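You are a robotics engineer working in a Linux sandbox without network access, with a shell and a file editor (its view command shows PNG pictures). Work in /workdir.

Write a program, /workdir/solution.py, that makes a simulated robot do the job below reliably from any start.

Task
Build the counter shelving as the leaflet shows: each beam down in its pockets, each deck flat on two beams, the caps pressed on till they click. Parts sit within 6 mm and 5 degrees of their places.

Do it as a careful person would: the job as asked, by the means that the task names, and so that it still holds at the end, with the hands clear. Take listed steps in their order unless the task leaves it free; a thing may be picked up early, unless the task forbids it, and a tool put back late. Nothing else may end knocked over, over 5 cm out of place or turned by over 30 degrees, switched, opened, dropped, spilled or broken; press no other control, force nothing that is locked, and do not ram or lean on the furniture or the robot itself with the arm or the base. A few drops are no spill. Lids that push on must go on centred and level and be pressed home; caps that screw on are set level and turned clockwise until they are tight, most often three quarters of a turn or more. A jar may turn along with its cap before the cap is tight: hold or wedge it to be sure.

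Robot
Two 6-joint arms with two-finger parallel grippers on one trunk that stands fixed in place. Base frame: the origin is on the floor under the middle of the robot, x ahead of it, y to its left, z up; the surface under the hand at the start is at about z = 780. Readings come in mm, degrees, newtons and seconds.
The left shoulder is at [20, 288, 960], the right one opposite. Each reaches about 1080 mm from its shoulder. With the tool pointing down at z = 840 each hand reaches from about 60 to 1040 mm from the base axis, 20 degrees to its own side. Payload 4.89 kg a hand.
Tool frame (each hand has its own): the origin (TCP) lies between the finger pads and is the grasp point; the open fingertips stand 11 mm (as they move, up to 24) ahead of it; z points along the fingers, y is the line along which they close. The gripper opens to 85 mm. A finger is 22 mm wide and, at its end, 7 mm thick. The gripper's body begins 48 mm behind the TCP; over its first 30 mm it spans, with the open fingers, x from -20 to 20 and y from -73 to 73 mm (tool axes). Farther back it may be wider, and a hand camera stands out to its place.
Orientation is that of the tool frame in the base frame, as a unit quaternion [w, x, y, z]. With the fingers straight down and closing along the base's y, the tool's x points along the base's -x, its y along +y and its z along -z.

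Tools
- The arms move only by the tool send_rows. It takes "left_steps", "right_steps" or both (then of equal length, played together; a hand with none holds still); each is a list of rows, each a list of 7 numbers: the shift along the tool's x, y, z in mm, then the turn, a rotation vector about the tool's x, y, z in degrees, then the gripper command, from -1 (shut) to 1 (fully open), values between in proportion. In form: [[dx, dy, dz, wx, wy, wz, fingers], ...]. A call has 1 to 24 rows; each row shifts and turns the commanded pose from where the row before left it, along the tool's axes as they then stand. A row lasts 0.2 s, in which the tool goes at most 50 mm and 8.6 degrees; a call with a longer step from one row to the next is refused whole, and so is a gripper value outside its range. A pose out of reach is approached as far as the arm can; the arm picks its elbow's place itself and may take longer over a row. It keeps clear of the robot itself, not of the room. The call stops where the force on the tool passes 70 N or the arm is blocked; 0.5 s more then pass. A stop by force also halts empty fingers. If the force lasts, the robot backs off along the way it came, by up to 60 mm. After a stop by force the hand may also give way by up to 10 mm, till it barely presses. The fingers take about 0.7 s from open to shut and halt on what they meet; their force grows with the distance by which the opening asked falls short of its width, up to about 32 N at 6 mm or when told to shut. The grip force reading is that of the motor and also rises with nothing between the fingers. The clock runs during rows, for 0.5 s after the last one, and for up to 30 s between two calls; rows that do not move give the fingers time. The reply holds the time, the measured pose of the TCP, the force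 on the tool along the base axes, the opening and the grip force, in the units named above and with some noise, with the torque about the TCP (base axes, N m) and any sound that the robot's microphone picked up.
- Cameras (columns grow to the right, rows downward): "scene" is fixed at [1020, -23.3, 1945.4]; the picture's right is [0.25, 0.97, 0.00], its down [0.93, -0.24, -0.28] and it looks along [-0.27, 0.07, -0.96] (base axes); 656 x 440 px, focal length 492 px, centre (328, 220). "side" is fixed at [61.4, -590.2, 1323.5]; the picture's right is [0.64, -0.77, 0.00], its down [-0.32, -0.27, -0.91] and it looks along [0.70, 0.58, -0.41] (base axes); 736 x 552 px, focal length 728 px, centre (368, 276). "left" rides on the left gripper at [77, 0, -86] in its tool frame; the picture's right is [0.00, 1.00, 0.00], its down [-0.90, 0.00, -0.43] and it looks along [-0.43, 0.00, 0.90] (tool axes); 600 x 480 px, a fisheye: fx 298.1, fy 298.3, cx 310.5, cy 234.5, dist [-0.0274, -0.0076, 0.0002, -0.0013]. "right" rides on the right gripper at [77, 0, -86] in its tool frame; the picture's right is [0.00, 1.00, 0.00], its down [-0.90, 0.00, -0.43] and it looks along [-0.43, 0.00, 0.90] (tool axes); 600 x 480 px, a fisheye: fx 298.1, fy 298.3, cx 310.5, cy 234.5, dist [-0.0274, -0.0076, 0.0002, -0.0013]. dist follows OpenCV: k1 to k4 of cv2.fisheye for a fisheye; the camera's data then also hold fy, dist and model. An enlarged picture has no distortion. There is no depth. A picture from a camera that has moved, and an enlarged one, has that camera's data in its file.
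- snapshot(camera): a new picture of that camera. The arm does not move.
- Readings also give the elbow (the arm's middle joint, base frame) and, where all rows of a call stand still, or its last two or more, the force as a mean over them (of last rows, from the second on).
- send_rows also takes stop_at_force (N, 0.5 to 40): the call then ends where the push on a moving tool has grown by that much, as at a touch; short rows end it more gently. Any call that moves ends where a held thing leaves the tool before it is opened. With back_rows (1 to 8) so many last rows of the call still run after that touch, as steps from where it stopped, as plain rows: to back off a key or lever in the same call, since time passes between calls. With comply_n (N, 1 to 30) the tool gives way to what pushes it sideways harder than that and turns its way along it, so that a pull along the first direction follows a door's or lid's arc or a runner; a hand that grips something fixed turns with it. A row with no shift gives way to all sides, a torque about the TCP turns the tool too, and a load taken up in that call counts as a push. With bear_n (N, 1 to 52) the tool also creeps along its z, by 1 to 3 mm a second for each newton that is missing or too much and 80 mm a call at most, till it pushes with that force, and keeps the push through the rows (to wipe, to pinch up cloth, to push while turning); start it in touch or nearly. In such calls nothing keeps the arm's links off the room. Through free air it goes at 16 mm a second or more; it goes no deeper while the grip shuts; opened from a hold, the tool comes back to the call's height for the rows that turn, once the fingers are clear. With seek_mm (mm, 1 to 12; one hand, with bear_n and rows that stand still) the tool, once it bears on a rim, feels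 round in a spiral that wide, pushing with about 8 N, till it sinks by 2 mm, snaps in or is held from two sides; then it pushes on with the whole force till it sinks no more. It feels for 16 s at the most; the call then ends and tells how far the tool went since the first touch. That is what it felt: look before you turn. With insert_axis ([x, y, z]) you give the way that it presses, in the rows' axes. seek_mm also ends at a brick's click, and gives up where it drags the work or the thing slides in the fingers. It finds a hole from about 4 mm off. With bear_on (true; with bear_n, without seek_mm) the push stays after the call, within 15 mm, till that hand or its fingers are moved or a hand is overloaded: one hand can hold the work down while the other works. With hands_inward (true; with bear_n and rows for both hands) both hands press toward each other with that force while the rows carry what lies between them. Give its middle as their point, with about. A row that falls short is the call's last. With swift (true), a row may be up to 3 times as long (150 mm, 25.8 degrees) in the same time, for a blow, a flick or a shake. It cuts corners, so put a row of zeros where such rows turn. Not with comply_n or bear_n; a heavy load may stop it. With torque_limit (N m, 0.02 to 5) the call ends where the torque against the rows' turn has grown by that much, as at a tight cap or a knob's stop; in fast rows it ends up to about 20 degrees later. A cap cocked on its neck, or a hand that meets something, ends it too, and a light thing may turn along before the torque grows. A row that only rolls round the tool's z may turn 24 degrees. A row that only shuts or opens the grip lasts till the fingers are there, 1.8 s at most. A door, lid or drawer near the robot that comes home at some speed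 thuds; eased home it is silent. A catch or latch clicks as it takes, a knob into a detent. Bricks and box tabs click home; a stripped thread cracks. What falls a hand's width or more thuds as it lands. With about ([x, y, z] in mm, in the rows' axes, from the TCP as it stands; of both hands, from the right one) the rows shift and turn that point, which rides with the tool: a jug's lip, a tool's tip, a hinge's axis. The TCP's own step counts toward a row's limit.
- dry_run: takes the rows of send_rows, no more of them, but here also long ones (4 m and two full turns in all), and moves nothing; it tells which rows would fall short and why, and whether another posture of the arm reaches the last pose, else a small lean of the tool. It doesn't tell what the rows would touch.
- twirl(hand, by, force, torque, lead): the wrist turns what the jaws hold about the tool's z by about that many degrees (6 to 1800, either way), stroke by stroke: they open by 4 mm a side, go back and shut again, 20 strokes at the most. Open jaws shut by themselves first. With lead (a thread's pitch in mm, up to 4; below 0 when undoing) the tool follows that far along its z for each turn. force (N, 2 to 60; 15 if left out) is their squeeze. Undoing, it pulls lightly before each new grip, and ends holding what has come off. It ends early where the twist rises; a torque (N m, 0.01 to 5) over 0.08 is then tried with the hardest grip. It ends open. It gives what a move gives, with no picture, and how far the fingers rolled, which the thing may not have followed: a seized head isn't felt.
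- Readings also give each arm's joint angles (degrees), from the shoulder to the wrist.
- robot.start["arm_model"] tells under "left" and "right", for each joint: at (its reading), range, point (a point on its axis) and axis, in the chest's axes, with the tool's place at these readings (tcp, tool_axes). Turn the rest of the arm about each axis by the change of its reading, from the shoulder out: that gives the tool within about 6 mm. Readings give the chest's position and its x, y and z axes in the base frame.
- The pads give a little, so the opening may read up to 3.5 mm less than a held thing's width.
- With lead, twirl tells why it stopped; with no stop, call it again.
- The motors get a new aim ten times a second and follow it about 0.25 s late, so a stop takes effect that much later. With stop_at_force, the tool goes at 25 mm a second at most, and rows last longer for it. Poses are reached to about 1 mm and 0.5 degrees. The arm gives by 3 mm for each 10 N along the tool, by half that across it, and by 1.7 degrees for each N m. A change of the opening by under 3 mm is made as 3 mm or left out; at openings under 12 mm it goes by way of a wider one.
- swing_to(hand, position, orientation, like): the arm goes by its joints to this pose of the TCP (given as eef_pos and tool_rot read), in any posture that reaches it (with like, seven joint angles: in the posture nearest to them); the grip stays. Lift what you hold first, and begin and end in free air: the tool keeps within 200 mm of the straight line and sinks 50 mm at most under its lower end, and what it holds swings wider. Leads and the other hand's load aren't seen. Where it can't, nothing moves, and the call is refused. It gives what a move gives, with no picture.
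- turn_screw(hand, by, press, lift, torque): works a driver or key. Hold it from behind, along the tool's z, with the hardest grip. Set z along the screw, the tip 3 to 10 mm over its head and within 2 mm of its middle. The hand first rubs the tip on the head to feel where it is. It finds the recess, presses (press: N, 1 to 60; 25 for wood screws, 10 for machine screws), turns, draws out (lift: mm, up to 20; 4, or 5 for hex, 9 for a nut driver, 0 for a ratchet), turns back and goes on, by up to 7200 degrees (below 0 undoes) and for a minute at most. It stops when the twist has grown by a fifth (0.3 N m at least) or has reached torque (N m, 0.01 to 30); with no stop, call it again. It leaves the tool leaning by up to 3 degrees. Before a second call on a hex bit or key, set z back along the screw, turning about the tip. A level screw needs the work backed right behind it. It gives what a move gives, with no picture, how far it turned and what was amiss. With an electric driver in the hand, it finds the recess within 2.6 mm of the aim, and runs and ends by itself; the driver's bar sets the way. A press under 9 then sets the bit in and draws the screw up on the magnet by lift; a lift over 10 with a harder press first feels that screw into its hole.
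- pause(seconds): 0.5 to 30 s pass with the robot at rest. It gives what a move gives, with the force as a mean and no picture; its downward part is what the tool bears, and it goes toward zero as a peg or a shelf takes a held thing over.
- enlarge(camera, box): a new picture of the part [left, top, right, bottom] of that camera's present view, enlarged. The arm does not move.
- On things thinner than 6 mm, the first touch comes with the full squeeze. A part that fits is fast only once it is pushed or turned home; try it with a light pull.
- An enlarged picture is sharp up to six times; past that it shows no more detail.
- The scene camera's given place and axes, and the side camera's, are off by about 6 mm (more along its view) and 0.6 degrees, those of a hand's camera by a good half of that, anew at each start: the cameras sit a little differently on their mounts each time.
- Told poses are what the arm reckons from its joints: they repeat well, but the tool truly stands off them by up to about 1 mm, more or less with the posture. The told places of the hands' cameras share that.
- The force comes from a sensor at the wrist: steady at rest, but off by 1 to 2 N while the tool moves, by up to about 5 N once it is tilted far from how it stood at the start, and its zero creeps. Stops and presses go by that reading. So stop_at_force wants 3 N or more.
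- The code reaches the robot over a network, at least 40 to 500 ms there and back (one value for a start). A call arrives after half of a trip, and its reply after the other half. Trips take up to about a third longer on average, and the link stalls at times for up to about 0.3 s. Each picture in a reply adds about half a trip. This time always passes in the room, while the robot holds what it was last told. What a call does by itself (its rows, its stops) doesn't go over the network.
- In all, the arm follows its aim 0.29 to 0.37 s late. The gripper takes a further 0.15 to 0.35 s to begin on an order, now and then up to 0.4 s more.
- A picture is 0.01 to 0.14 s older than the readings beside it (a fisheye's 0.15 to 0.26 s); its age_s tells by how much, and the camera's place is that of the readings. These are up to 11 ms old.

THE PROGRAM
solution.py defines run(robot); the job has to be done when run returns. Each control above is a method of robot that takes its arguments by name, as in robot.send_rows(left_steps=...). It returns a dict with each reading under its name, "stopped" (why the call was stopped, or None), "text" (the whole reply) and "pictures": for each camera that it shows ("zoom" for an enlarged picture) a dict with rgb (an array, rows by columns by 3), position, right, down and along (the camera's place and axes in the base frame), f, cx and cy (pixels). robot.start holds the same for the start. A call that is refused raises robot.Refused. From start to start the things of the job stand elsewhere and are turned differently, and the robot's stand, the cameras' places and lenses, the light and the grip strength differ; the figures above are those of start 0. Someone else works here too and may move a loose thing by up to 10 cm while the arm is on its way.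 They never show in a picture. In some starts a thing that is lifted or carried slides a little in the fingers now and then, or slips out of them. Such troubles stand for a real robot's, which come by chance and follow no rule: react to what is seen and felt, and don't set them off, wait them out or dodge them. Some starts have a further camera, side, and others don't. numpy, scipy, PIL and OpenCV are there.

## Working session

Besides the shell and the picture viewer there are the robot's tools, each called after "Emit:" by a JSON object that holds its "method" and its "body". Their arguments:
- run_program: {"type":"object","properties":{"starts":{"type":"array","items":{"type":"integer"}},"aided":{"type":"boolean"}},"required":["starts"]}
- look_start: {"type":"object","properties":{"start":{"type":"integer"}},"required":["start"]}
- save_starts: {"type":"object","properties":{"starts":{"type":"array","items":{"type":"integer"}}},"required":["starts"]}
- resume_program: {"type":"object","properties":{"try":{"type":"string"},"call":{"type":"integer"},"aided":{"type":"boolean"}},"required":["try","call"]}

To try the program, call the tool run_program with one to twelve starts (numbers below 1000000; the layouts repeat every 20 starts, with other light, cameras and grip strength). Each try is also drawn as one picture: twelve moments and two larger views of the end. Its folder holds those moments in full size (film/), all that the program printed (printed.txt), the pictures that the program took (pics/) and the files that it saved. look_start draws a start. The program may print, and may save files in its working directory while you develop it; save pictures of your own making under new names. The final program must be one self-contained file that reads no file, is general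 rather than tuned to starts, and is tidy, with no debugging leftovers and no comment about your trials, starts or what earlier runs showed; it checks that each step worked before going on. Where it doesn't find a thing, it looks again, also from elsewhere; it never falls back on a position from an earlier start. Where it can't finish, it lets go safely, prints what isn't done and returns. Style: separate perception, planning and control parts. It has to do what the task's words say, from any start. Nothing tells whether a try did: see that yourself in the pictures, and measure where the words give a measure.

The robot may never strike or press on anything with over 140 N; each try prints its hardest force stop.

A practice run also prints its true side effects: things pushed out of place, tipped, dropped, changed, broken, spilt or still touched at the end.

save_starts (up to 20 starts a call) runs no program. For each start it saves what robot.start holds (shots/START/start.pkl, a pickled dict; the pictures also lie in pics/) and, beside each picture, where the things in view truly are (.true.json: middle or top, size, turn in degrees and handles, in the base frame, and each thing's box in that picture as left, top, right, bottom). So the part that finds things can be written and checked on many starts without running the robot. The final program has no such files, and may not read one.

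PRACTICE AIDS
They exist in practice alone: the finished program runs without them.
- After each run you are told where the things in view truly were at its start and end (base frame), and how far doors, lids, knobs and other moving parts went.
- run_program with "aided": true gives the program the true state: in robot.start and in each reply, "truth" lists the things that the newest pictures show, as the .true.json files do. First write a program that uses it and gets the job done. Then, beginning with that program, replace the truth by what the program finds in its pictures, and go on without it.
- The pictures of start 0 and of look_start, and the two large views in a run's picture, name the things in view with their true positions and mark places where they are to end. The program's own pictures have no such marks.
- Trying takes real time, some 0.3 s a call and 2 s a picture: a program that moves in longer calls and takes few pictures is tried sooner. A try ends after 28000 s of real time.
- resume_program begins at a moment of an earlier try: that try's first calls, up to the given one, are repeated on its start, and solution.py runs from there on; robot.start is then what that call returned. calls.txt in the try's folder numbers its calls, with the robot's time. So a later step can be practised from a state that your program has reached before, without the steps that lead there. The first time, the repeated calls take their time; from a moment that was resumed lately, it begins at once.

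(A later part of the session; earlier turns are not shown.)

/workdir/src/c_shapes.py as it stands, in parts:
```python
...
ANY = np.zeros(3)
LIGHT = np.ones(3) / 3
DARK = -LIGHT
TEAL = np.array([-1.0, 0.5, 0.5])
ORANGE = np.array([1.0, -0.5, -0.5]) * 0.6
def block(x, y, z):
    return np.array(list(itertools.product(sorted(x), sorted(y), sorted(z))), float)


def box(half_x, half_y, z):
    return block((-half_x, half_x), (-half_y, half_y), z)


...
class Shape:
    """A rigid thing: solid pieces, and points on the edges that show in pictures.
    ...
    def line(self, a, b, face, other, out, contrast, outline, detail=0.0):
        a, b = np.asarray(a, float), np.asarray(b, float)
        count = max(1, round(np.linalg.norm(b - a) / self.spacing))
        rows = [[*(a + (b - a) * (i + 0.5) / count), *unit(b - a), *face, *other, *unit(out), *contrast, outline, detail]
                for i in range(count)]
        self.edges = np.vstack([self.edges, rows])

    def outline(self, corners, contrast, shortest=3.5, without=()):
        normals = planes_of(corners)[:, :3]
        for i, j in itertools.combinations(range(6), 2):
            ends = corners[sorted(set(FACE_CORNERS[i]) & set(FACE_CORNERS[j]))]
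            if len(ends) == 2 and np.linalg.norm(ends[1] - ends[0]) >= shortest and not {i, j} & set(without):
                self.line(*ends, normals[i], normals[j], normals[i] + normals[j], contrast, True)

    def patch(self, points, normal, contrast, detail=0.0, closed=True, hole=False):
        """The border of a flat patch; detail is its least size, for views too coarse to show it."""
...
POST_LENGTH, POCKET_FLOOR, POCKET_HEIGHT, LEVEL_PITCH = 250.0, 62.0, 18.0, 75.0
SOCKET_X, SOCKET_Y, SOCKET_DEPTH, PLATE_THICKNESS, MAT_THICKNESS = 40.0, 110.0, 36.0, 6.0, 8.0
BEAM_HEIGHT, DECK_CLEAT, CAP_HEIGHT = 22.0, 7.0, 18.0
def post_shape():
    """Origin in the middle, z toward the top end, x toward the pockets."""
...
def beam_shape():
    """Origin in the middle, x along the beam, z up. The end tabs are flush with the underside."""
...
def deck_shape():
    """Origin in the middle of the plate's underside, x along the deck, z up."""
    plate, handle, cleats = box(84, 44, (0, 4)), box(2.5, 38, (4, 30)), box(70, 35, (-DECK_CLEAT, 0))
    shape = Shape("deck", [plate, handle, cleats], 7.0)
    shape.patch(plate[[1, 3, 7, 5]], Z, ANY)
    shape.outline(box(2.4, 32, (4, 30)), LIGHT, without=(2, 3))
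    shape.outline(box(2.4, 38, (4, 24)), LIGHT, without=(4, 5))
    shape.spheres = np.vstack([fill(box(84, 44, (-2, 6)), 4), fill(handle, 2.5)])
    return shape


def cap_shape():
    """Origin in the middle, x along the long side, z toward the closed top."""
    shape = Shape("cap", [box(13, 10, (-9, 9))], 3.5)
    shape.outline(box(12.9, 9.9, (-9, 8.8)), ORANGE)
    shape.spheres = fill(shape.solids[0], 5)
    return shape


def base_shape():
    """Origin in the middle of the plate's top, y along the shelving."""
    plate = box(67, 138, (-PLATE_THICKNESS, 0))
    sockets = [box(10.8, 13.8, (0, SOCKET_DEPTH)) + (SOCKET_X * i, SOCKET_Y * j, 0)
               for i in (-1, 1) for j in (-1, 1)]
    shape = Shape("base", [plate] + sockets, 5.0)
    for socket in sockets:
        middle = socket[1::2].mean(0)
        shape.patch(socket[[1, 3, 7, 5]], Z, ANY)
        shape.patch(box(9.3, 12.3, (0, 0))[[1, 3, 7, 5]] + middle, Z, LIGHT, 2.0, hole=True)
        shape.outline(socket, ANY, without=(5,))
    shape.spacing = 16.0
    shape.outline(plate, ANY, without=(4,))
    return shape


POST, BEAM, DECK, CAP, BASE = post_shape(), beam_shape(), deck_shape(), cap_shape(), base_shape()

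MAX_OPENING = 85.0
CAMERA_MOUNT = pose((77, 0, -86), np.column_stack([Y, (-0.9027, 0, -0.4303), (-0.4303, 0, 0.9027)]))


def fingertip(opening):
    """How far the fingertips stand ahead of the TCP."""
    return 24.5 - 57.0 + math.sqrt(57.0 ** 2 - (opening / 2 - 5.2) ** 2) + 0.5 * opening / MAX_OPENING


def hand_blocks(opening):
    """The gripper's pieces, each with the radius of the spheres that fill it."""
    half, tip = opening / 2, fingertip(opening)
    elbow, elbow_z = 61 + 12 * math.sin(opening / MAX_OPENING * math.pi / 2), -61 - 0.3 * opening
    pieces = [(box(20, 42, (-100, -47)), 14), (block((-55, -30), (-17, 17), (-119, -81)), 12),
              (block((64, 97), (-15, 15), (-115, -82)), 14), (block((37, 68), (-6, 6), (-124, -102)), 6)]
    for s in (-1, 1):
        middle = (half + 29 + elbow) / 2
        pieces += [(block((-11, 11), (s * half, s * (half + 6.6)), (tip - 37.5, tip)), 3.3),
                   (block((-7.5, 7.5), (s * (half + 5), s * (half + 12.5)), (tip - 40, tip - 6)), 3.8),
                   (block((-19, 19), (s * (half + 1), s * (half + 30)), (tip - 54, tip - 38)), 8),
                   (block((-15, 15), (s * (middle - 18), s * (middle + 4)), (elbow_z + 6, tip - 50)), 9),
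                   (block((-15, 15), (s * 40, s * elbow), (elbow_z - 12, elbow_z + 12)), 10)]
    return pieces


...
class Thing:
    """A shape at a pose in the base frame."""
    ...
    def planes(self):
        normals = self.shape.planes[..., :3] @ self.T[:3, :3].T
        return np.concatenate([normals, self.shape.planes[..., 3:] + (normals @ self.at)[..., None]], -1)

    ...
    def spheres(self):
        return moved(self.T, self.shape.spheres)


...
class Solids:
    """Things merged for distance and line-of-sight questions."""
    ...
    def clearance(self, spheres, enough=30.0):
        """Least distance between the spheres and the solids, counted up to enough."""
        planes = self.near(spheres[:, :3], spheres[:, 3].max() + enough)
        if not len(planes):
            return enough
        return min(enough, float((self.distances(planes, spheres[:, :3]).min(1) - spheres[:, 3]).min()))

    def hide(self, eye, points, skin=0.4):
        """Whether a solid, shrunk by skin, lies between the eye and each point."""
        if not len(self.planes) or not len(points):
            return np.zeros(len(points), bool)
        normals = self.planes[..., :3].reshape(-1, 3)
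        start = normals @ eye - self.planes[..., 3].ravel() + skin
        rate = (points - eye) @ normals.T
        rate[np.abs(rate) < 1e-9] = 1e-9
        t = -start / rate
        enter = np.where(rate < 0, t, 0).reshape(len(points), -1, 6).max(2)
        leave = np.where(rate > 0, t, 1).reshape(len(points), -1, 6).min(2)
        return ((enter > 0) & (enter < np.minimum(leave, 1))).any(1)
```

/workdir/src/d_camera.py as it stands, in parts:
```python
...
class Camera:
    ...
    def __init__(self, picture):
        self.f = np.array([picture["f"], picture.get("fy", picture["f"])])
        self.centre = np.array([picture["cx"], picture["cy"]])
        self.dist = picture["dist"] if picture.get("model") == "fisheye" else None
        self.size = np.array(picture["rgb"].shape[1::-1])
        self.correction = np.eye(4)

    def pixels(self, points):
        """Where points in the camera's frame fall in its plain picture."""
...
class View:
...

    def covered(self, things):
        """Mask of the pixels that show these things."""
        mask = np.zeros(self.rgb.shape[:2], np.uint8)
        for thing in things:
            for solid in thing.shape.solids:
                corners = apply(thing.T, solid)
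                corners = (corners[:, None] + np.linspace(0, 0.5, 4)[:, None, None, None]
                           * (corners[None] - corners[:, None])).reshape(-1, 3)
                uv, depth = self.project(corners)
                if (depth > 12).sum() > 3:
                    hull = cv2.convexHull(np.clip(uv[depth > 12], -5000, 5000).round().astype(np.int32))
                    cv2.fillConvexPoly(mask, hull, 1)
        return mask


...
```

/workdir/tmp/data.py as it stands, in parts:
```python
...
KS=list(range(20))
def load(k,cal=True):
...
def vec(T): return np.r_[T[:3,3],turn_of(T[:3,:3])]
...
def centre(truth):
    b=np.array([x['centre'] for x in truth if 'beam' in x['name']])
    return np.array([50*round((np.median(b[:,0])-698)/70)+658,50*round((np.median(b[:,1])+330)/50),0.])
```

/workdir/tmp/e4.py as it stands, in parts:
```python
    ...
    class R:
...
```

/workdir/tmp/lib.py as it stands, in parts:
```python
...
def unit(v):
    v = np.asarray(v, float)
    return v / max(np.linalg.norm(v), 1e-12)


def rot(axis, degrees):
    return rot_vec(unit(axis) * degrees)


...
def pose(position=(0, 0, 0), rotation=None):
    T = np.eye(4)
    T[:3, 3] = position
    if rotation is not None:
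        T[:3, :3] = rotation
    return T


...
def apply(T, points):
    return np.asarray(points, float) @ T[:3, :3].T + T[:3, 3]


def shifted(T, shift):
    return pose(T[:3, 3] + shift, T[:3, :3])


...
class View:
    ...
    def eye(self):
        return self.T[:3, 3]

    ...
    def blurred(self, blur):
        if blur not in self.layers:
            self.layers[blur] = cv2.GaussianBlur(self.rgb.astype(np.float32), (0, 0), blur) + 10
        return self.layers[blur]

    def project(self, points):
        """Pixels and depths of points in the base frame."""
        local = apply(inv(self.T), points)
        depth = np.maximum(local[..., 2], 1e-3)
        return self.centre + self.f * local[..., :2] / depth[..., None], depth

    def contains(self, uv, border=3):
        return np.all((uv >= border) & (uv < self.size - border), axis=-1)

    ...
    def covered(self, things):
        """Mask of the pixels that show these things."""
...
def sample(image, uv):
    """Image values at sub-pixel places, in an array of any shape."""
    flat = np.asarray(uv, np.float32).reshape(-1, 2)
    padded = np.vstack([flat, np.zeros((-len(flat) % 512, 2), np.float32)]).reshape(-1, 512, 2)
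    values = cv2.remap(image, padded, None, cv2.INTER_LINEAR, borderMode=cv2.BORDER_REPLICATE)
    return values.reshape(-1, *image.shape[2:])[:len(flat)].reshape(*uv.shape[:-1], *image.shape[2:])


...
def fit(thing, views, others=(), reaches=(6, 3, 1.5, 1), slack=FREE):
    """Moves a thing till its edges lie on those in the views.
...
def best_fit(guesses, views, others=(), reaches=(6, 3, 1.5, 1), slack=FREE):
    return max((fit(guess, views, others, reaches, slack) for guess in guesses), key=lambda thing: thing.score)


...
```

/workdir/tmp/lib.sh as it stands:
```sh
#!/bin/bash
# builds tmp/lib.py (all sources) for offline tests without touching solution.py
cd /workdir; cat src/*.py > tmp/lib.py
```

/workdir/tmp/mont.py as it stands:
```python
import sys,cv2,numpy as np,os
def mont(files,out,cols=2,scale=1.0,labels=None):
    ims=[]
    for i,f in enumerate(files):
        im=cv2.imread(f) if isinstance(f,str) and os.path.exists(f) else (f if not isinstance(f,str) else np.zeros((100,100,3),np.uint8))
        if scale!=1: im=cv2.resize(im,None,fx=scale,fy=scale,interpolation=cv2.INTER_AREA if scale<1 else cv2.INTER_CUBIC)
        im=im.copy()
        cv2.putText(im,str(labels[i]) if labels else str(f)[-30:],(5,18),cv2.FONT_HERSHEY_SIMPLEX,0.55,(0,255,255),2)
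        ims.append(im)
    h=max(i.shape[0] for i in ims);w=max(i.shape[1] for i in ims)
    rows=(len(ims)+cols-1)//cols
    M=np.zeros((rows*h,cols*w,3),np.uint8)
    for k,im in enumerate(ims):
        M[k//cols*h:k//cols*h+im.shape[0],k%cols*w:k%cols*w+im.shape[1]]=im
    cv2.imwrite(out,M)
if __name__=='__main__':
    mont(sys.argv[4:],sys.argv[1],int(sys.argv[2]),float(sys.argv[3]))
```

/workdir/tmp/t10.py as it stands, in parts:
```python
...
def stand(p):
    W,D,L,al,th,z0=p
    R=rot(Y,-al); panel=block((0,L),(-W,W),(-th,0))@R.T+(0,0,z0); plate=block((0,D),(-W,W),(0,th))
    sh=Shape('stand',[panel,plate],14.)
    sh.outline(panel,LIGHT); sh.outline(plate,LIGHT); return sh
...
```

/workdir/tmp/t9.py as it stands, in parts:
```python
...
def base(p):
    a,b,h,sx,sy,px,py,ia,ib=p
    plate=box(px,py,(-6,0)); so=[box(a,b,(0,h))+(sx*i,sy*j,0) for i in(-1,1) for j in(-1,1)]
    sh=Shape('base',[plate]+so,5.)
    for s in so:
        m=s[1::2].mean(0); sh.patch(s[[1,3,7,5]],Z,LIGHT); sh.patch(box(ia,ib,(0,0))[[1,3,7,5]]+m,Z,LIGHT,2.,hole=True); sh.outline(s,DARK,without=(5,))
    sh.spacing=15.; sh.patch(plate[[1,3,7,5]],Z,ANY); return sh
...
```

View /workdir/tmp/m1.png

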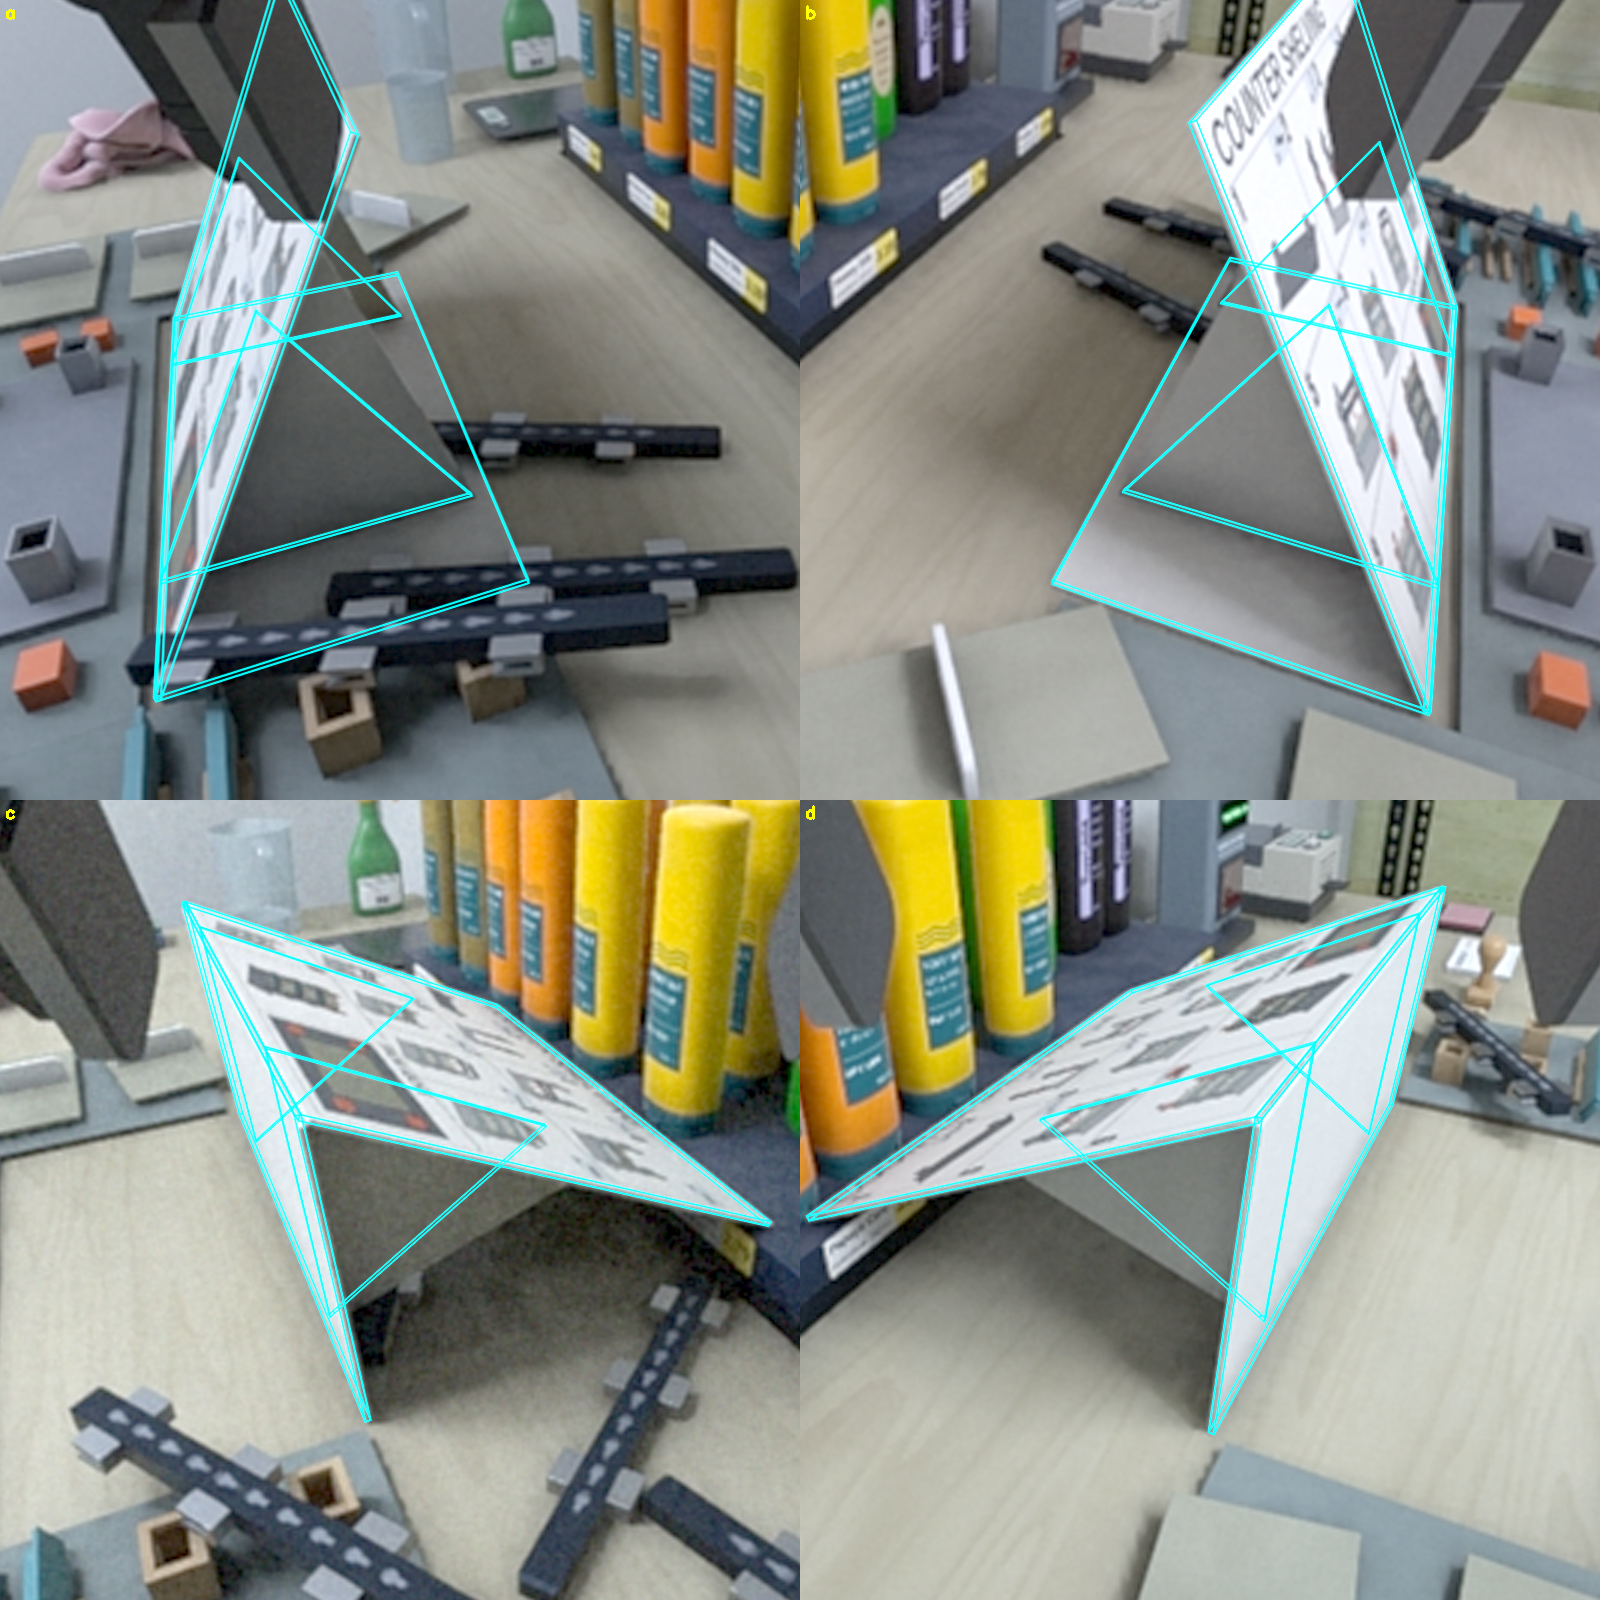

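```bash
cd /workdir/tmp && python3 - <<'EOF'
s=open('/workdir/src/c_shapes.py').read()
s=s.replace("SOCKET_X, SOCKET_Y, SOCKET_DEPTH, PLATE_THICKNESS, MAT_THICKNESS = 40.0, 110.0, 36.0, 6.0, 8.0","SOCKET_X, SOCKET_Y, SOCKET_DEPTH, PLATE_THICKNESS, MAT_THICKNESS = 40.0, 110.0, 34.0, 8.0, 8.0")
old=s[s.index("def base_shape():"):s.index("MAX_OPENING = 85.0")]
new='''def base_shape():
    """Origin in the middle of the plate's top, y along the shelving."""
    plate = box(67.3, 139.2, (-PLATE_THICKNESS, 0))
    sockets = [box(10.9, 13.9, (0, SOCKET_DEPTH)) + (SOCKET_X * i, SOCKET_Y * j, 0) for i in (-1, 1) for j in (-1, 1)]
    shape = Shape("base", [plate] + sockets, 5.0)
    for socket in sockets:
        middle = socket[1::2].mean(0)
        shape.patch(socket[[1, 3, 7, 5]], Z, LIGHT)
        shape.patch(box(9.3, 12.3, (0, 0))[[1, 3, 7, 5]] + middle, Z, LIGHT, 2.0, hole=True)
        shape.outline(socket, DARK, without=(5,))
    shape.spacing = 15.0
    shape.patch(plate[[1, 3, 7, 5]], Z, ANY)
    return shape


def tray_shape():
    """The U-shaped mat with its beam rails and post holders. Origin on its top, under the base."""
    front, bay, back, inner, outer = -62.0, 85.0, 278.0, 217.7, 440.0
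    mats = [block((front, back), (s * inner, s * outer), (-MAT_THICKNESS, 0)) for s in (-1, 1)]
    mats.append(block((front, bay), (-inner, inner), (-MAT_THICKNESS, 0)))
    rails = [box(2, 60, (0, 8)) + (-42.5 + 33.06 * k + s * 7.3, -329.5, 0) for k in range(6) for s in (-1, 1)]
    holders = [box(13.5, 16.3, (0, 30)) + (x, y, 0) for x in (175, 242.5) for y in (-274.3, -374.2)]
    shape = Shape("tray", mats + rails + holders, 23.0, [np.eye(3)])
    rim = [(front, -outer), (back, -outer), (back, -inner), (bay, -inner), (bay, inner), (back, inner), (back, outer), (front, outer)]
    for a, b in zip(rim, rim[1:] + rim[:1]):
        out = unit(np.cross((*np.subtract(b, a), 0), Z))
        for z, face in ((0, Z), (-MAT_THICKNESS, -Z)):
            shape.line((*a, z), (*b, z), face, out, out, 0.8 * TEAL + 0.3 * DARK, True)
    shape.spacing = 7.0
    for holder in holders:
        shape.outline(holder, ORANGE)
    return shape


STAND_HALF_WIDTH, STAND_PANEL, STAND_FOLD = 210.0, 299.0, rot(Y, -60.4)


def stand_shape():
    """The leaflet's stand. Origin in the middle of its fold, x along its foot plate."""
    panel = block((0, STAND_PANEL), (-STAND_HALF_WIDTH, STAND_HALF_WIDTH), (-3, 0)) @ STAND_FOLD.T + 2.5 * Z
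    plate = block((0, 192), (-STAND_HALF_WIDTH, STAND_HALF_WIDTH), (-1, 3))
    gusset = np.array([(x, y, z) for pair in (((0, 0), (120, 208)), ((180, 0), (123, 208))) for y in (-1.5, 1.5) for x, z in pair])
    shape = Shape("stand", [panel, plate, gusset + 126 * Y, gusset - 126 * Y], 14.0, [np.eye(3)])
    shape.outline(panel, LIGHT)
    shape.outline(plate, LIGHT)
    return shape


POST, BEAM, DECK, CAP = post_shape(), beam_shape(), deck_shape(), cap_shape()
BASE, TRAY, STAND = base_shape(), tray_shape(), stand_shape()

'''
s=s.replace(old,new)
s=s.replace('''    shape.outline(box(2.4, 32, (4, 30)), LIGHT, without=(2, 3))
    shape.outline(box(2.4, 38, (4, 24)), LIGHT, without=(4, 5))
''','''    for s in (-1, 1):
        shape.line((2.4 * s, -32, 30), (2.4 * s, 32, 30), Z, Z, s * X, LIGHT, False)
        shape.line((2.5 * s, -38, 4), (2.5 * s, 38, 4), s * X, s * X, -Z, ANY, False)
''')
open('/workdir/src/c_shapes.py','w').write(s)
EOF
cat > t11.py <<'EOF'
from data import *
def feat(c):
    l=np.log(c+10.); return np.stack([l.mean(-1),l[...,0]-l[...,1],l[...,2]-l[...,1]],-1)
S={}
for k in KS:
    if k==14: continue
    views,truth,cams=load(k); c0=centre(truth); row=[]
    for vi,v in enumerate(views):
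        im=v.blurred(.7)-10; cov=v.covered(v.blockers)
        def at(P):
            uv,_=v.project(np.array(P,float)); m=v.contains(uv); uv=uv[m]
            uv=uv[sample(cov,uv)==0] if len(uv) else uv
            return feat(sample(im,uv)) if len(uv) else np.zeros((0,3))
        g=lambda xs,ys,z:[c0+(x,y,z) for x in xs for y in ys]
        tb=at(g([-80,-75],range(-700,700,10),780)+g(range(-50,200,20),[-620,-580,600,560],780))
        if len(tb)<10: row.append(np.nan); continue
        t=np.median(tb,0); row.append(t[0])
        add=lambda n,P:S.setdefault(n,[]).append(at(P)-t)
        if vi in(1,2,7,8):
            add('table',g(range(-50,400,20),[-620,-580,600,560],780)); add('mat',g([-40,0,40],[160,-205,-160],788)); add('base',g([-30,0,30],[-40,0,40],796))
            for x in truth:
                p=np.array(x['centre']); R=rot(Z,x['yaw'])
                if 'beam' in x['name'] and x['tilt']==0: add('beam',[p+R@(d,0,10) for d in(-70,-30,30,70)])
                if 'cap' in x['name']: add('cap',[p])
                if 'deck' in x['name'] and x['tilt']==0: add('deck',[p+R@(d,0,-7.5) for d in(-65,65)]); add('handle',[p+R@(0,d,18.5) for d in(-20,0,20)])
                if 'post' in x['name'] and 'cap' not in x['name'] and 88<=x['tilt']<=92 and p[1]<c0[1]-300: add('post',[p+R@(s,d,5) for d in range(-110,111,20) for s in(-6,6)])
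            add('holder',[c0+(x+d,y,818) for x in(175,242.5) for y in(-274,-374) for d in(-11.5,11.5)])
            add('stamp',g([242],[-520,-510,-530],800))
            if k not in(1,2,3,7,15,19): add('panel',[c0+(92+.494*s,y,785+.87*s) for s in range(20,280,30) for y in range(-190,190,30)])
    if k<6: print(k,np.array(row),t[1:])
for n,a in S.items():
    a=np.vstack(a); print(f'{n:7}',len(a),*[np.percentile(a[:,i],[5,25,50,75,95]) for i in range(3)])
EOF
python3 t11.py
```

```text
0 [4.63 4.85 4.86 4.84 4.78  nan 4.93 4.84 4.96 4.86 4.83  nan] [ 0.03 -0.08]
1 [4.65 4.88 4.8  4.82 4.66  nan 4.82 4.72 4.89 4.76 4.63 4.82] [ 0.01 -0.1 ]
2 [4.52 4.74 4.74 4.75 4.74  nan 4.92 4.84 4.92 4.82 4.78 4.91] [-0.03 -0.1 ]
3 [4.89 5.1  5.03 5.02 5.01  nan 4.86 4.84 4.81 4.83 4.67  nan] [-0.01 -0.1 ]
4 [5.02 5.08 4.99 5.06 5.05  nan 5.   4.99 5.03 4.99 5.04 4.96] [ 0.06 -0.17]
5 [4.72 4.95 4.94 4.84 4.91  nan 4.79 4.75 4.82 4.88 4.75 4.66] [ 0.04 -0.13]
table   1983 [-0.46 -0.25 -0.14 -0.04  0.05] [-0.05  0.    0.01  0.01  0.02] [-0.05 -0.03 -0.02 -0.01  0.13]
mat     473 [-0.88 -0.37 -0.31 -0.26 -0.2 ] [-0.16 -0.15 -0.14 -0.14  0.39] [-0.05  0.14  0.15  0.16  0.18]
base    411 [-0.31 -0.24 -0.21 -0.17 -0.1 ] [-0.11 -0.1  -0.1  -0.09 -0.08] [0.21 0.22 0.22 0.23 0.24]
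post    624 [-1.78 -1.66 -1.5  -1.26  0.01] [-0.24 -0.2  -0.17 -0.12 -0.01] [0.04 0.23 0.3  0.34 0.37]
beam    780 [-1.09 -0.59 -0.44 -0.28 -0.  ] [-0.96 -0.86 -0.69 -0.51 -0.2 ] [0.22 0.24 0.25 0.26 0.27]
deck    172 [-0.22 -0.16 -0.12 -0.07  0.01] [-0.06 -0.05 -0.05 -0.05 -0.04] [-0.    0.01  0.02  0.03  0.04]
handle  247 [0.19 0.32 0.39 0.44 0.53] [-0.07 -0.07 -0.06 -0.06 -0.05] [0.13 0.14 0.15 0.16 0.17]
cap     152 [-0.4  -0.32 -0.23 -0.14 -0.03] [0.54 0.61 0.66 0.7  0.74] [-0.44 -0.34 -0.25 -0.17 -0.08]
holder  357 [-1.59 -0.54 -0.35 -0.19  0.4 ] [-0.19 -0.04  0.11  0.13  0.15] [-0.15 -0.13 -0.1   0.12  0.32]
stamp   80 [-0.76 -0.62 -0.55 -0.49 -0.37] [0.21 0.22 0.23 0.24 0.25] [-0.29 -0.27 -0.25 -0.22 -0.21]
panel   3496 [-0.65 -0.19  0.17  0.39  0.46] [-0.09 -0.06 -0.05 -0.04  0.01] [-0.02  0.12  0.13  0.14  0.17]
```

```bash
cd /workdir/tmp && python3 - <<'EOF'
s=open('/workdir/src/c_shapes.py').read()
old=s[s.index("    def hide(self, eye, points, skin=0.4):"):]
new='''    def entry(self, eye, rays, skin=0.0):
        """At what multiple of each ray it first enters a solid that is shrunk by skin; infinite if never."""
        if not len(self.planes) or not len(rays):
            return np.full(len(rays), np.inf)
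        normals = self.planes[..., :3].reshape(-1, 3)
        rate = rays @ normals.T
        rate[np.abs(rate) < 1e-9] = 1e-9
        t = (self.planes[..., 3].ravel() - skin - normals @ eye) / rate
        enter = np.where(rate < 0, t, 0).reshape(len(rays), -1, 6).max(2)
        leave = np.where(rate > 0, t, np.inf).reshape(len(rays), -1, 6).min(2)
        return np.where((enter > 0) & (enter < leave), enter, np.inf).min(1)

    def hide(self, eye, points):
        return self.entry(eye, points - eye, 0.4) < 1
'''
s=s.replace(old,new)
open('/workdir/src/c_shapes.py','w').write(s)
s=open('/workdir/src/d_camera.py').read()
s=s.replace('''        self.correction = np.eye(4)
''','''        self.correction = np.eye(4)
        self.table_tone = None
''')
s=s.replace('''    def covered(self, things):''','''    def depths(self, things, coarse=4):
        """Depth at which each pixel meets one of the things."""
        grid = np.stack(np.meshgrid(*(np.arange(coarse / 2, n, coarse) for n in self.size)), -1)
        rays = np.dstack([(grid - self.centre) / self.f, np.ones(grid.shape[:2])]) @ self.T[:3, :3].T
        depths = np.minimum(Solids(things).entry(self.eye, rays.reshape(-1, 3)), 1e5).astype(np.float32)
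        depths = cv2.erode(depths.reshape(grid.shape[:2]), np.ones((2, 2), np.uint8))
        return cv2.resize(depths, tuple(self.size), interpolation=cv2.INTER_NEAREST)

    def covered(self, things):''')
open('/workdir/src/d_camera.py','w').write(s)
EOF
cat > ../src/f_find.py <<'EOF'


# ---------------------------------------------------------------- perception: finding things

TABLE_Z = 780.0
BENCH = np.array([(520.0, -800.0, TABLE_Z), (1270.0, 800.0, TABLE_Z)])


def ramp(values, low, high):
    return np.clip((values - low) / (high - low), 0, 1)


# How well a pixel fits each surface, from its lightness, redness and blueness against the table's.
COLOURS = {
    "post": lambda light, red, blue: ramp(-light, 0.7, 1.15) * ramp(blue - red, 0.12, 0.27),
    "beam": lambda light, red, blue: ramp(-red, 0.26, 0.4),
    "cap": lambda light, red, blue: ramp(red, 0.32, 0.46),
    "white": lambda light, red, blue: ramp(light, -0.1, 0.2) * ramp(blue, 0.04, 0.1) * ramp(red, -0.2, -0.12),
    "mat": lambda light, red, blue: ramp(blue - red, 0.14, 0.22) * ramp(-light, -0.05, 0.1),
    "base": lambda light, red, blue: ramp(blue + red, 0.04, 0.09) * ramp(blue, 0.13, 0.18) * ramp(-light, -0.15, 0.0),
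    "table": lambda light, red, blue: ramp(red - blue, -0.19, -0.13) * ramp(-red, -0.13, -0.09) * ramp(light, -1.9, -1.6),
}


def tone_of(colours):
    logs = np.log(colours)
    return np.stack([logs.mean(-1), logs[..., 0] - logs[..., 1], logs[..., 2] - logs[..., 1]], -1)


def grid_of(low, high, step):
    return np.stack(np.meshgrid(*(np.arange(a, b + 1e-6, s) for a, b, s in zip(low, high, step)), indexing="ij"), -1)


def bench_tones(view):
    uv = view.project(grid_of(*BENCH, (12, 12, 1)).reshape(-1, 3))[0]
    uv = uv[view.contains(uv)]
    return tone_of(sample(view.blurred(1.5), uv)) if len(uv) else np.zeros((0, 3))


def learn_table_tone(views):
    """Finds each camera's colour of the table: the commonest among the warm ones on the bench."""
    for camera in {view.camera for view in views}:
        tones = np.vstack([bench_tones(view) for view in views if view.camera is camera])
        tones = tones[tones[:, 1] - tones[:, 2] > np.median(tones[:, 1] - tones[:, 2])]
        tone = np.median(tones, 0)
        for width in (0.08, 0.05, 0.04):
            tone = np.median(tones[np.abs(tones - tone)[:, 1:].max(1) < width], 0)
        camera.table_tone = tone


def colour_map(view, name):
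    if "tones" not in view.layers:
        table = view.camera.table_tone.copy()
        tones = bench_tones(view)
        bare = tones[np.abs(tones - table)[:, 1:].max(1) < 0.04, 0]
        if len(bare) > 30:
            table[0] = np.clip(np.percentile(bare, 70), table[0] - 0.3, table[0] + 0.3)
        view.layers["tones"] = (tone_of(view.blurred(0.7)) - table).astype(np.float32)
    fitting = COLOURS[name](*view.layers["tones"].transpose(2, 0, 1))
    return cv2.morphologyEx(fitting, cv2.MORPH_CLOSE, np.ones((5, 5), np.uint8)) if name == "post" else fitting


class Evidence:
    """For each cell of a space, the share of the views that show a colour there, and their number."""

    def __init__(self, views, colour, low, high, step, hiders=()):
        self.low, self.step = np.array(low, float), np.array(step, float)
        self.cells = grid_of(low, high, step).astype(np.float32)
        total, self.count = np.zeros((2, *self.cells.shape[:3]), np.float32)
        for view in views:
            uv, depth = view.project(self.cells)
            inside = view.contains(uv) & (depth > 40)
            if inside.any():
                limit = np.where(cv2.dilate(view.covered(view.blockers), np.ones((7, 7), np.uint8)), 0, view.depths(hiders))
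                column, row = uv[inside].round().astype(int).T
                seen = depth[inside] < limit[row, column] - 1
                total[inside] += colour_map(view, colour)[row, column] * seen
                self.count[inside] += seen
        self.share = total / np.maximum(self.count, 1)

    def keep_thin(self, width):
        size = int(width / self.step[0]) | 1
        self.share -= ndimage.grey_opening(self.share, (size, size, 1))

    def scan(self, inside, outside, rotations, heights, least):
        """Yields the poses at which a template fits, best first. What a pose explains is not used again."""
        votes = ((self.share - 0.3) * np.minimum(self.count / 2, 1)).astype(np.float32)
        points = np.vstack([inside, outside])
        weights = np.r_[np.full(len(inside), 1 / len(inside)), np.full(len(outside), -1 / max(len(outside), 1))]
        pad = int(np.linalg.norm(points, axis=1).max() / self.step[0]) + 2
        votes = np.pad(votes.transpose(2, 0, 1), ((1, 1), (2 * pad, 2 * pad), (2 * pad, 2 * pad)))
        shown = np.argwhere(votes.max(0) > 0.25)
        if not len(shown):
            return
        (i0, j0), (i1, j1) = np.maximum(shown.min(0) - pad // 2, 2 * pad), shown.max(0) + pad // 2
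        options = list(itertools.product(rotations, heights))
        shifts = np.array([np.round((points @ R.T + (z - self.low[2]) * Z) / self.step) for R, z in options], int)
        shifts[..., 2] = np.clip(shifts[..., 2] + 1, 0, len(votes) - 1)
        best, which = np.full((i1 - i0, j1 - j0), -np.inf, np.float32), np.zeros((i1 - i0, j1 - j0), int)
        for n, shift in enumerate(shifts):
            score = np.zeros_like(best)
            for (i, j, k), weight in zip(shift, weights):
                cv2.scaleAdd(votes[k, i0 + i:i1 + i, j0 + j:j1 + j], weight, score, score)
            which[score > best] = n
            best = np.maximum(best, score)
        rows, columns = np.nonzero(best > least)
        cells = shifts[which[rows, columns]] + np.column_stack([rows + i0, columns + j0, 0 * rows])[:, None]
        while len(cells):
            scores = votes[cells[..., 2], cells[..., 0], cells[..., 1]] @ weights
            n = int(np.argmax(scores))
            if scores[n] < least:
                return
            R, z = options[which[rows[n], columns[n]]]
            yield pose((*(self.low[:2] + (np.array([rows[n] + i0, columns[n] + j0]) - 2 * pad) * self.step[:2]), z), R)
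            for i, j, k in cells[n, :len(inside)]:
                near = votes[max(k - 4, 0):k + 5, i - 3:i + 4, j - 3:j + 4]
                near[:] = np.minimum(near, 0)


def turns(first, last, step, then=np.eye(3)):
    return [rot(Z, angle) @ then for angle in np.arange(first, last + 1e-6, step)]


def sheet(x, y, step, R=np.eye(3)):
    return grid_of((x[0], y[0], 0), (x[1], y[1], 0), (step, step, 1)).reshape(-1, 3) @ R.T


def frame(half_x, half_y, step):
    points = sheet((-half_x, half_x), (-half_y, half_y), step)
    return points[(np.abs(points[:, :2]) > (half_x - step / 2, half_y - step / 2)).any(1)]


NOTHING = np.zeros((0, 3))
LEVEL = np.array([30.0, 30.0, 10.0, 0.02, 0.02, 10.0])


def first_fitting(poses, shape, views, others, reaches, slack, least, tries=4):
    found = (fit(Thing(shape, T), views, others, reaches, slack) for T in itertools.islice(poses, tries))
    return next((thing for thing in found if thing.score > least), None)


def find_stand(views):
    """The leaflet's stand, upright or toppled onto its back."""
    evidence = Evidence(views, "white", BENCH[0] + 5 * Z, BENCH[1] + 290 * Z, (10, 10, 10))
    panel = sheet((20, 280), (-190, 190), 63.3, STAND_FOLD)
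    beside = np.vstack([sheet((20, 280), (y, y), 32, STAND_FOLD) for y in (-232, 232)] + [sheet((325, 325), (-190, 190), 63, STAND_FOLD)])
    plate, beside_plate = sheet((15, 175), (-190, 190), 53.3), np.vstack([sheet((15, 175), (y, y), 20) for y in (-232, 232)])
    guesses = [*itertools.islice(evidence.scan(panel, beside, turns(-30, 30, 3), [TABLE_Z + 4], 0.1), 1),
               *itertools.islice(evidence.scan(np.vstack([plate, panel[:21]]), beside_plate, turns(-30, 30, 3, rot(Y, 87)),
                                               [TABLE_Z + 195], 0.1), 1)]
    guesses = [Thing(STAND, shifted(T, back * X)) for T in guesses for back in (-30, -15, 0, 15)]
    stand = best_fit(guesses, views, reaches=(20, 15, 8, 4, 2)) if guesses else None
    return stand if stand and stand.score > 0.35 else None


def find_tray(views, hiders):
    top = TABLE_Z + MAT_THICKNESS
    evidence = Evidence(views, "mat", BENCH[0] + 8 * Z, BENCH[1] + 8 * Z, (5, 5, 5), hiders)
    inside = np.vstack([sheet((-50, 265), (y, y), 35) for y in (-428, -230, 230, 428)] + [sheet((x, x), (-420, 420), 60) for x in (-52, 76)])
    outside = np.vstack([sheet((-50, 265), (y, y), 35) for y in (-453, 453)] + [sheet((-75, -75), (-420, 420), 60)]
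                        + [sheet((290, 290), (y, y + 180), 45) for y in (-420, 240)])
    return first_fitting(evidence.scan(inside, outside, turns(-20, 20, 1), [top], 0.2), TRAY, views, hiders, (8, 5, 3, 1.5), LEVEL, 0.25)


def find_base(views, hiders, top):
    evidence = Evidence(views, "base", (*BENCH[0, :2], top), (*BENCH[1, :2], top), (4, 4, 4), hiders)
    poses = evidence.scan(frame(58, 130, 14.5), frame(80, 152, 16), turns(-45, 45, 1.5), [top], 0.15)
    return first_fitting(poses, BASE, views, hiders, (8, 5, 3, 1.5, 1), LEVEL, 0.35)


def rod(axis, half_length, step):
    return np.linspace(-half_length, half_length, 1 + round(2 * half_length / step))[:, None] * axis


LYING_POST = np.column_stack([Y, Z, X])


def part_guesses(shape, views, hiders, low, high):
    """Yields, for each likely place of such a part, the poses that it might have there."""
    colour = "white" if shape is DECK else shape.kind
    heights = np.arange(low[2] + 7, high[2] + 1, 7.0)
    evidence = Evidence(views, colour, (*low[:2], low[2] + 7), (*high[:2], high[2] + 14), (4, 4, 7), hiders)
    evidence.keep_thin(24 if shape is DECK else 56)
    if shape is POST:
        tall = Evidence(views, colour, (*low[:2], low[2] + 40), (*high[:2], low[2] + 240), (4, 4, 25), hiders)
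        tall.keep_thin(56)
        for T in tall.scan(rod(Z, 87.5, 25), NOTHING, [np.eye(3)], [low[2] + 140], 0.38):
            yield [shifted(T, -11 * Z) @ pose(rotation=R) for flip in (0, 180) for R in turns(0, 150, 30, rot(X, flip))]
        slants = [R for slope in (0, -6, 6, -13, 13) for R in turns(0, 177, 3, rot(Y, slope) @ LYING_POST)]
        for T in evidence.scan(rod(Z, 120, 10), NOTHING, slants, heights[:-1], 0.07):
            yield [T @ pose(rotation=rot(Y, flip) @ rot(Z, roll)) for flip in (0, 180) for roll in (0, 45, 90, 135)]
    elif shape is BEAM:
        slants = [R for slope in (0, -7, 7) for R in turns(0, 177, 3, rot(Y, slope))]
        for T in evidence.scan(rod(X, 92, 9), NOTHING, slants, heights[:-1], 0.15):
            yield [T @ pose(rotation=rot(X, roll)) for roll in range(0, 360, 45)]
    elif shape is DECK:
        for T in evidence.scan(rod(Y, 32, 6), NOTHING, turns(0, 176, 4), heights[3:], 0.15):
            yield [shifted(T, down * Z) for down in (-34, -28, -22)]
    else:
        for T in evidence.scan(grid_of((-6, -6, -4), (6, 6, 4), (6, 6, 8)).reshape(-1, 3), NOTHING, [np.eye(3)], heights[:-1], 0.25):
            yield [T @ pose(rotation=R) for lying in (np.eye(3), rot(X, 90), rot(Y, 90)) for R in turns(0, 150, 30, lying)]


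LEAST_SCORE = {"post": 0.3, "beam": 0.3, "deck": 0.35, "cap": 0.4}


def find_parts(shape, views, known, wanted, low=BENCH[0], high=BENCH[1] + 56 * Z):
    """Up to wanted parts of a shape that aren't among the known things."""
    found = []
    hiders = [thing for thing in known if thing.shape is STAND]
    for guesses in itertools.islice(part_guesses(shape, views, hiders, low, high), 3 * wanted + 8):
        part = best_fit([Thing(shape, T) for T in guesses], views, known + found, (7, 4, 2, 1))
        fresh = Solids([thing for thing in known + found if thing.shape is shape]).clearance(part.spheres()) > -5
        if part.score > LEAST_SCORE[shape.kind] and part.support > 25 and fresh:
            found.append(part)
            if len(found) == wanted:
                break
    return found
EOF
cat > t12.py <<'EOF'
from data import *
KIND={'shelving post':POST,'shelving beam':BEAM,'shelving deck':DECK,'post cap':CAP}
def world(k):
    views,truth,cams=load(k); t0=time.time(); learn_table_tone(views)
    stand=find_stand(views); known=[stand] if stand else []
    tray=find_tray(views,known); base=find_base(views,known,796.)
    msg=f'{k} '+' '.join(f'{t.shape.kind}{vec(t.T).round(0)}{t.score:.2f}' if t else 'NONE' for t in(stand,tray,base))+f' {time.time()-t0:.0f}s\n'
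    known+=[t for t in(tray,base) if t]
    for sh,n in((POST,4),(BEAM,6),(DECK,3),(CAP,4)):
        t0=time.time(); f=find_parts(sh,views,known,n); known+=f; msg+=f'  {sh.kind} {len(f)}/{n} {time.time()-t0:.0f}s:'
        tr=np.array([x['centre'] for x in truth if KIND[x['name']] is sh])
        for t in f:
            c=apply(t.T,(0,0,11.5)) if sh is DECK else t.at; msg+=f' {np.linalg.norm(tr-c,axis=1).min():.1f}({t.score:.2f})'
    pickle.dump([(t.shape.kind,t.T,t.score) for t in known],open(f'cal/w{k}.pkl','wb'))
    return msg
if __name__=='__main__':
    from multiprocessing import Pool
    cv2.setNumThreads(1)
    for m in Pool(2).imap(world,[int(a) for a in sys.argv[1:]] or [k for k in KS if k!=14]): print(m,flush=True)
EOF
export OMP_NUM_THREADS=1 OPENBLAS_NUM_THREADS=1; time python3 t12.py 0 7 2 17
```

```text
0 stand[750. 100. 785.   0.   0.  -1.]0.82 tray[658.  99. 788.   0.   0.   0.]0.42 base[658.  99. 796.   0.   0.  -1.]0.62 2s
  post 4/4 4s: 0.7(0.75) 0.9(0.77) 227.2(0.82) 1.4(0.78)  beam 6/6 4s: 0.7(0.83) 4.4(0.53) 4.6(0.60) 568.7(0.55) 2.3(0.51) 627.6(0.53)  deck 3/3 2s: 244.3(0.38) 344.7(0.38) 0.6(0.74)  cap 4/4 3s: 0.9(0.75) 1.0(0.76) 65.3(0.77) 0.7(0.81)
7 stand[932. 100. 975.   1.  87.  -1.]0.74 tray[657.  99. 788.   0.  -0.  -0.]0.46 NONE 2s
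  post 4/4 5s: 0.9(0.74) 0.6(0.87) 1.1(0.77) 232.2(0.46)  beam 6/6 3s: 5.1(0.66) 1.0(0.69) 0.4(0.74) 4.3(0.69) 1.6(0.66) 18.0(0.58)  deck 3/3 3s: 356.6(0.36) 1.6(0.78) 1.5(0.83)  cap 4/4 3s: 1.3(0.76) 1.5(0.75) 64.2(0.72) 1.8(0.72)
2 stand[945.  44. 975.  -2.  87.   2.]0.76 tray[658.  50. 788.   0.  -0.   0.]0.41 NONE 2s
  post 4/4 4s: 12.9(0.41) 274.6(0.52) 1.8(0.72) 324.8(0.55)  beam 6/6 3s: 4.4(0.71) 4.4(0.67) 4.9(0.66) 5.1(0.59) 788.2(0.44) 1.9(0.54)  deck 3/3 2s: 0.9(0.73) 1.1(0.81) 0.9(0.84)  cap 4/4 3s: 1.8(0.75) 1.5(0.69) 48.6(0.67) 1.5(0.65)
17 stand[750. 153. 785.   0.   0.  -2.]0.85 tray[659. 149. 788.   0.   0.   0.]0.45 NONE 2s
  post 4/4 4s: 1.5(0.69) 521.9(0.34) 2.2(0.73) 2.2(0.71)  beam 6/6 3s: 1.4(0.69) 3.2(0.65) 2.1(0.66) 1.6(0.68) 4.6(0.60) 17.7(0.52)  deck 3/3 2s: 155.9(0.48) 1.3(0.74) 1.4(0.81)  cap 4/4 3s: 1.6(0.75) 1.4(0.76) 1.7(0.73) 66.3(0.69)
real	0m30.470s
user	0m58.127s
sys	0m1.124s
```

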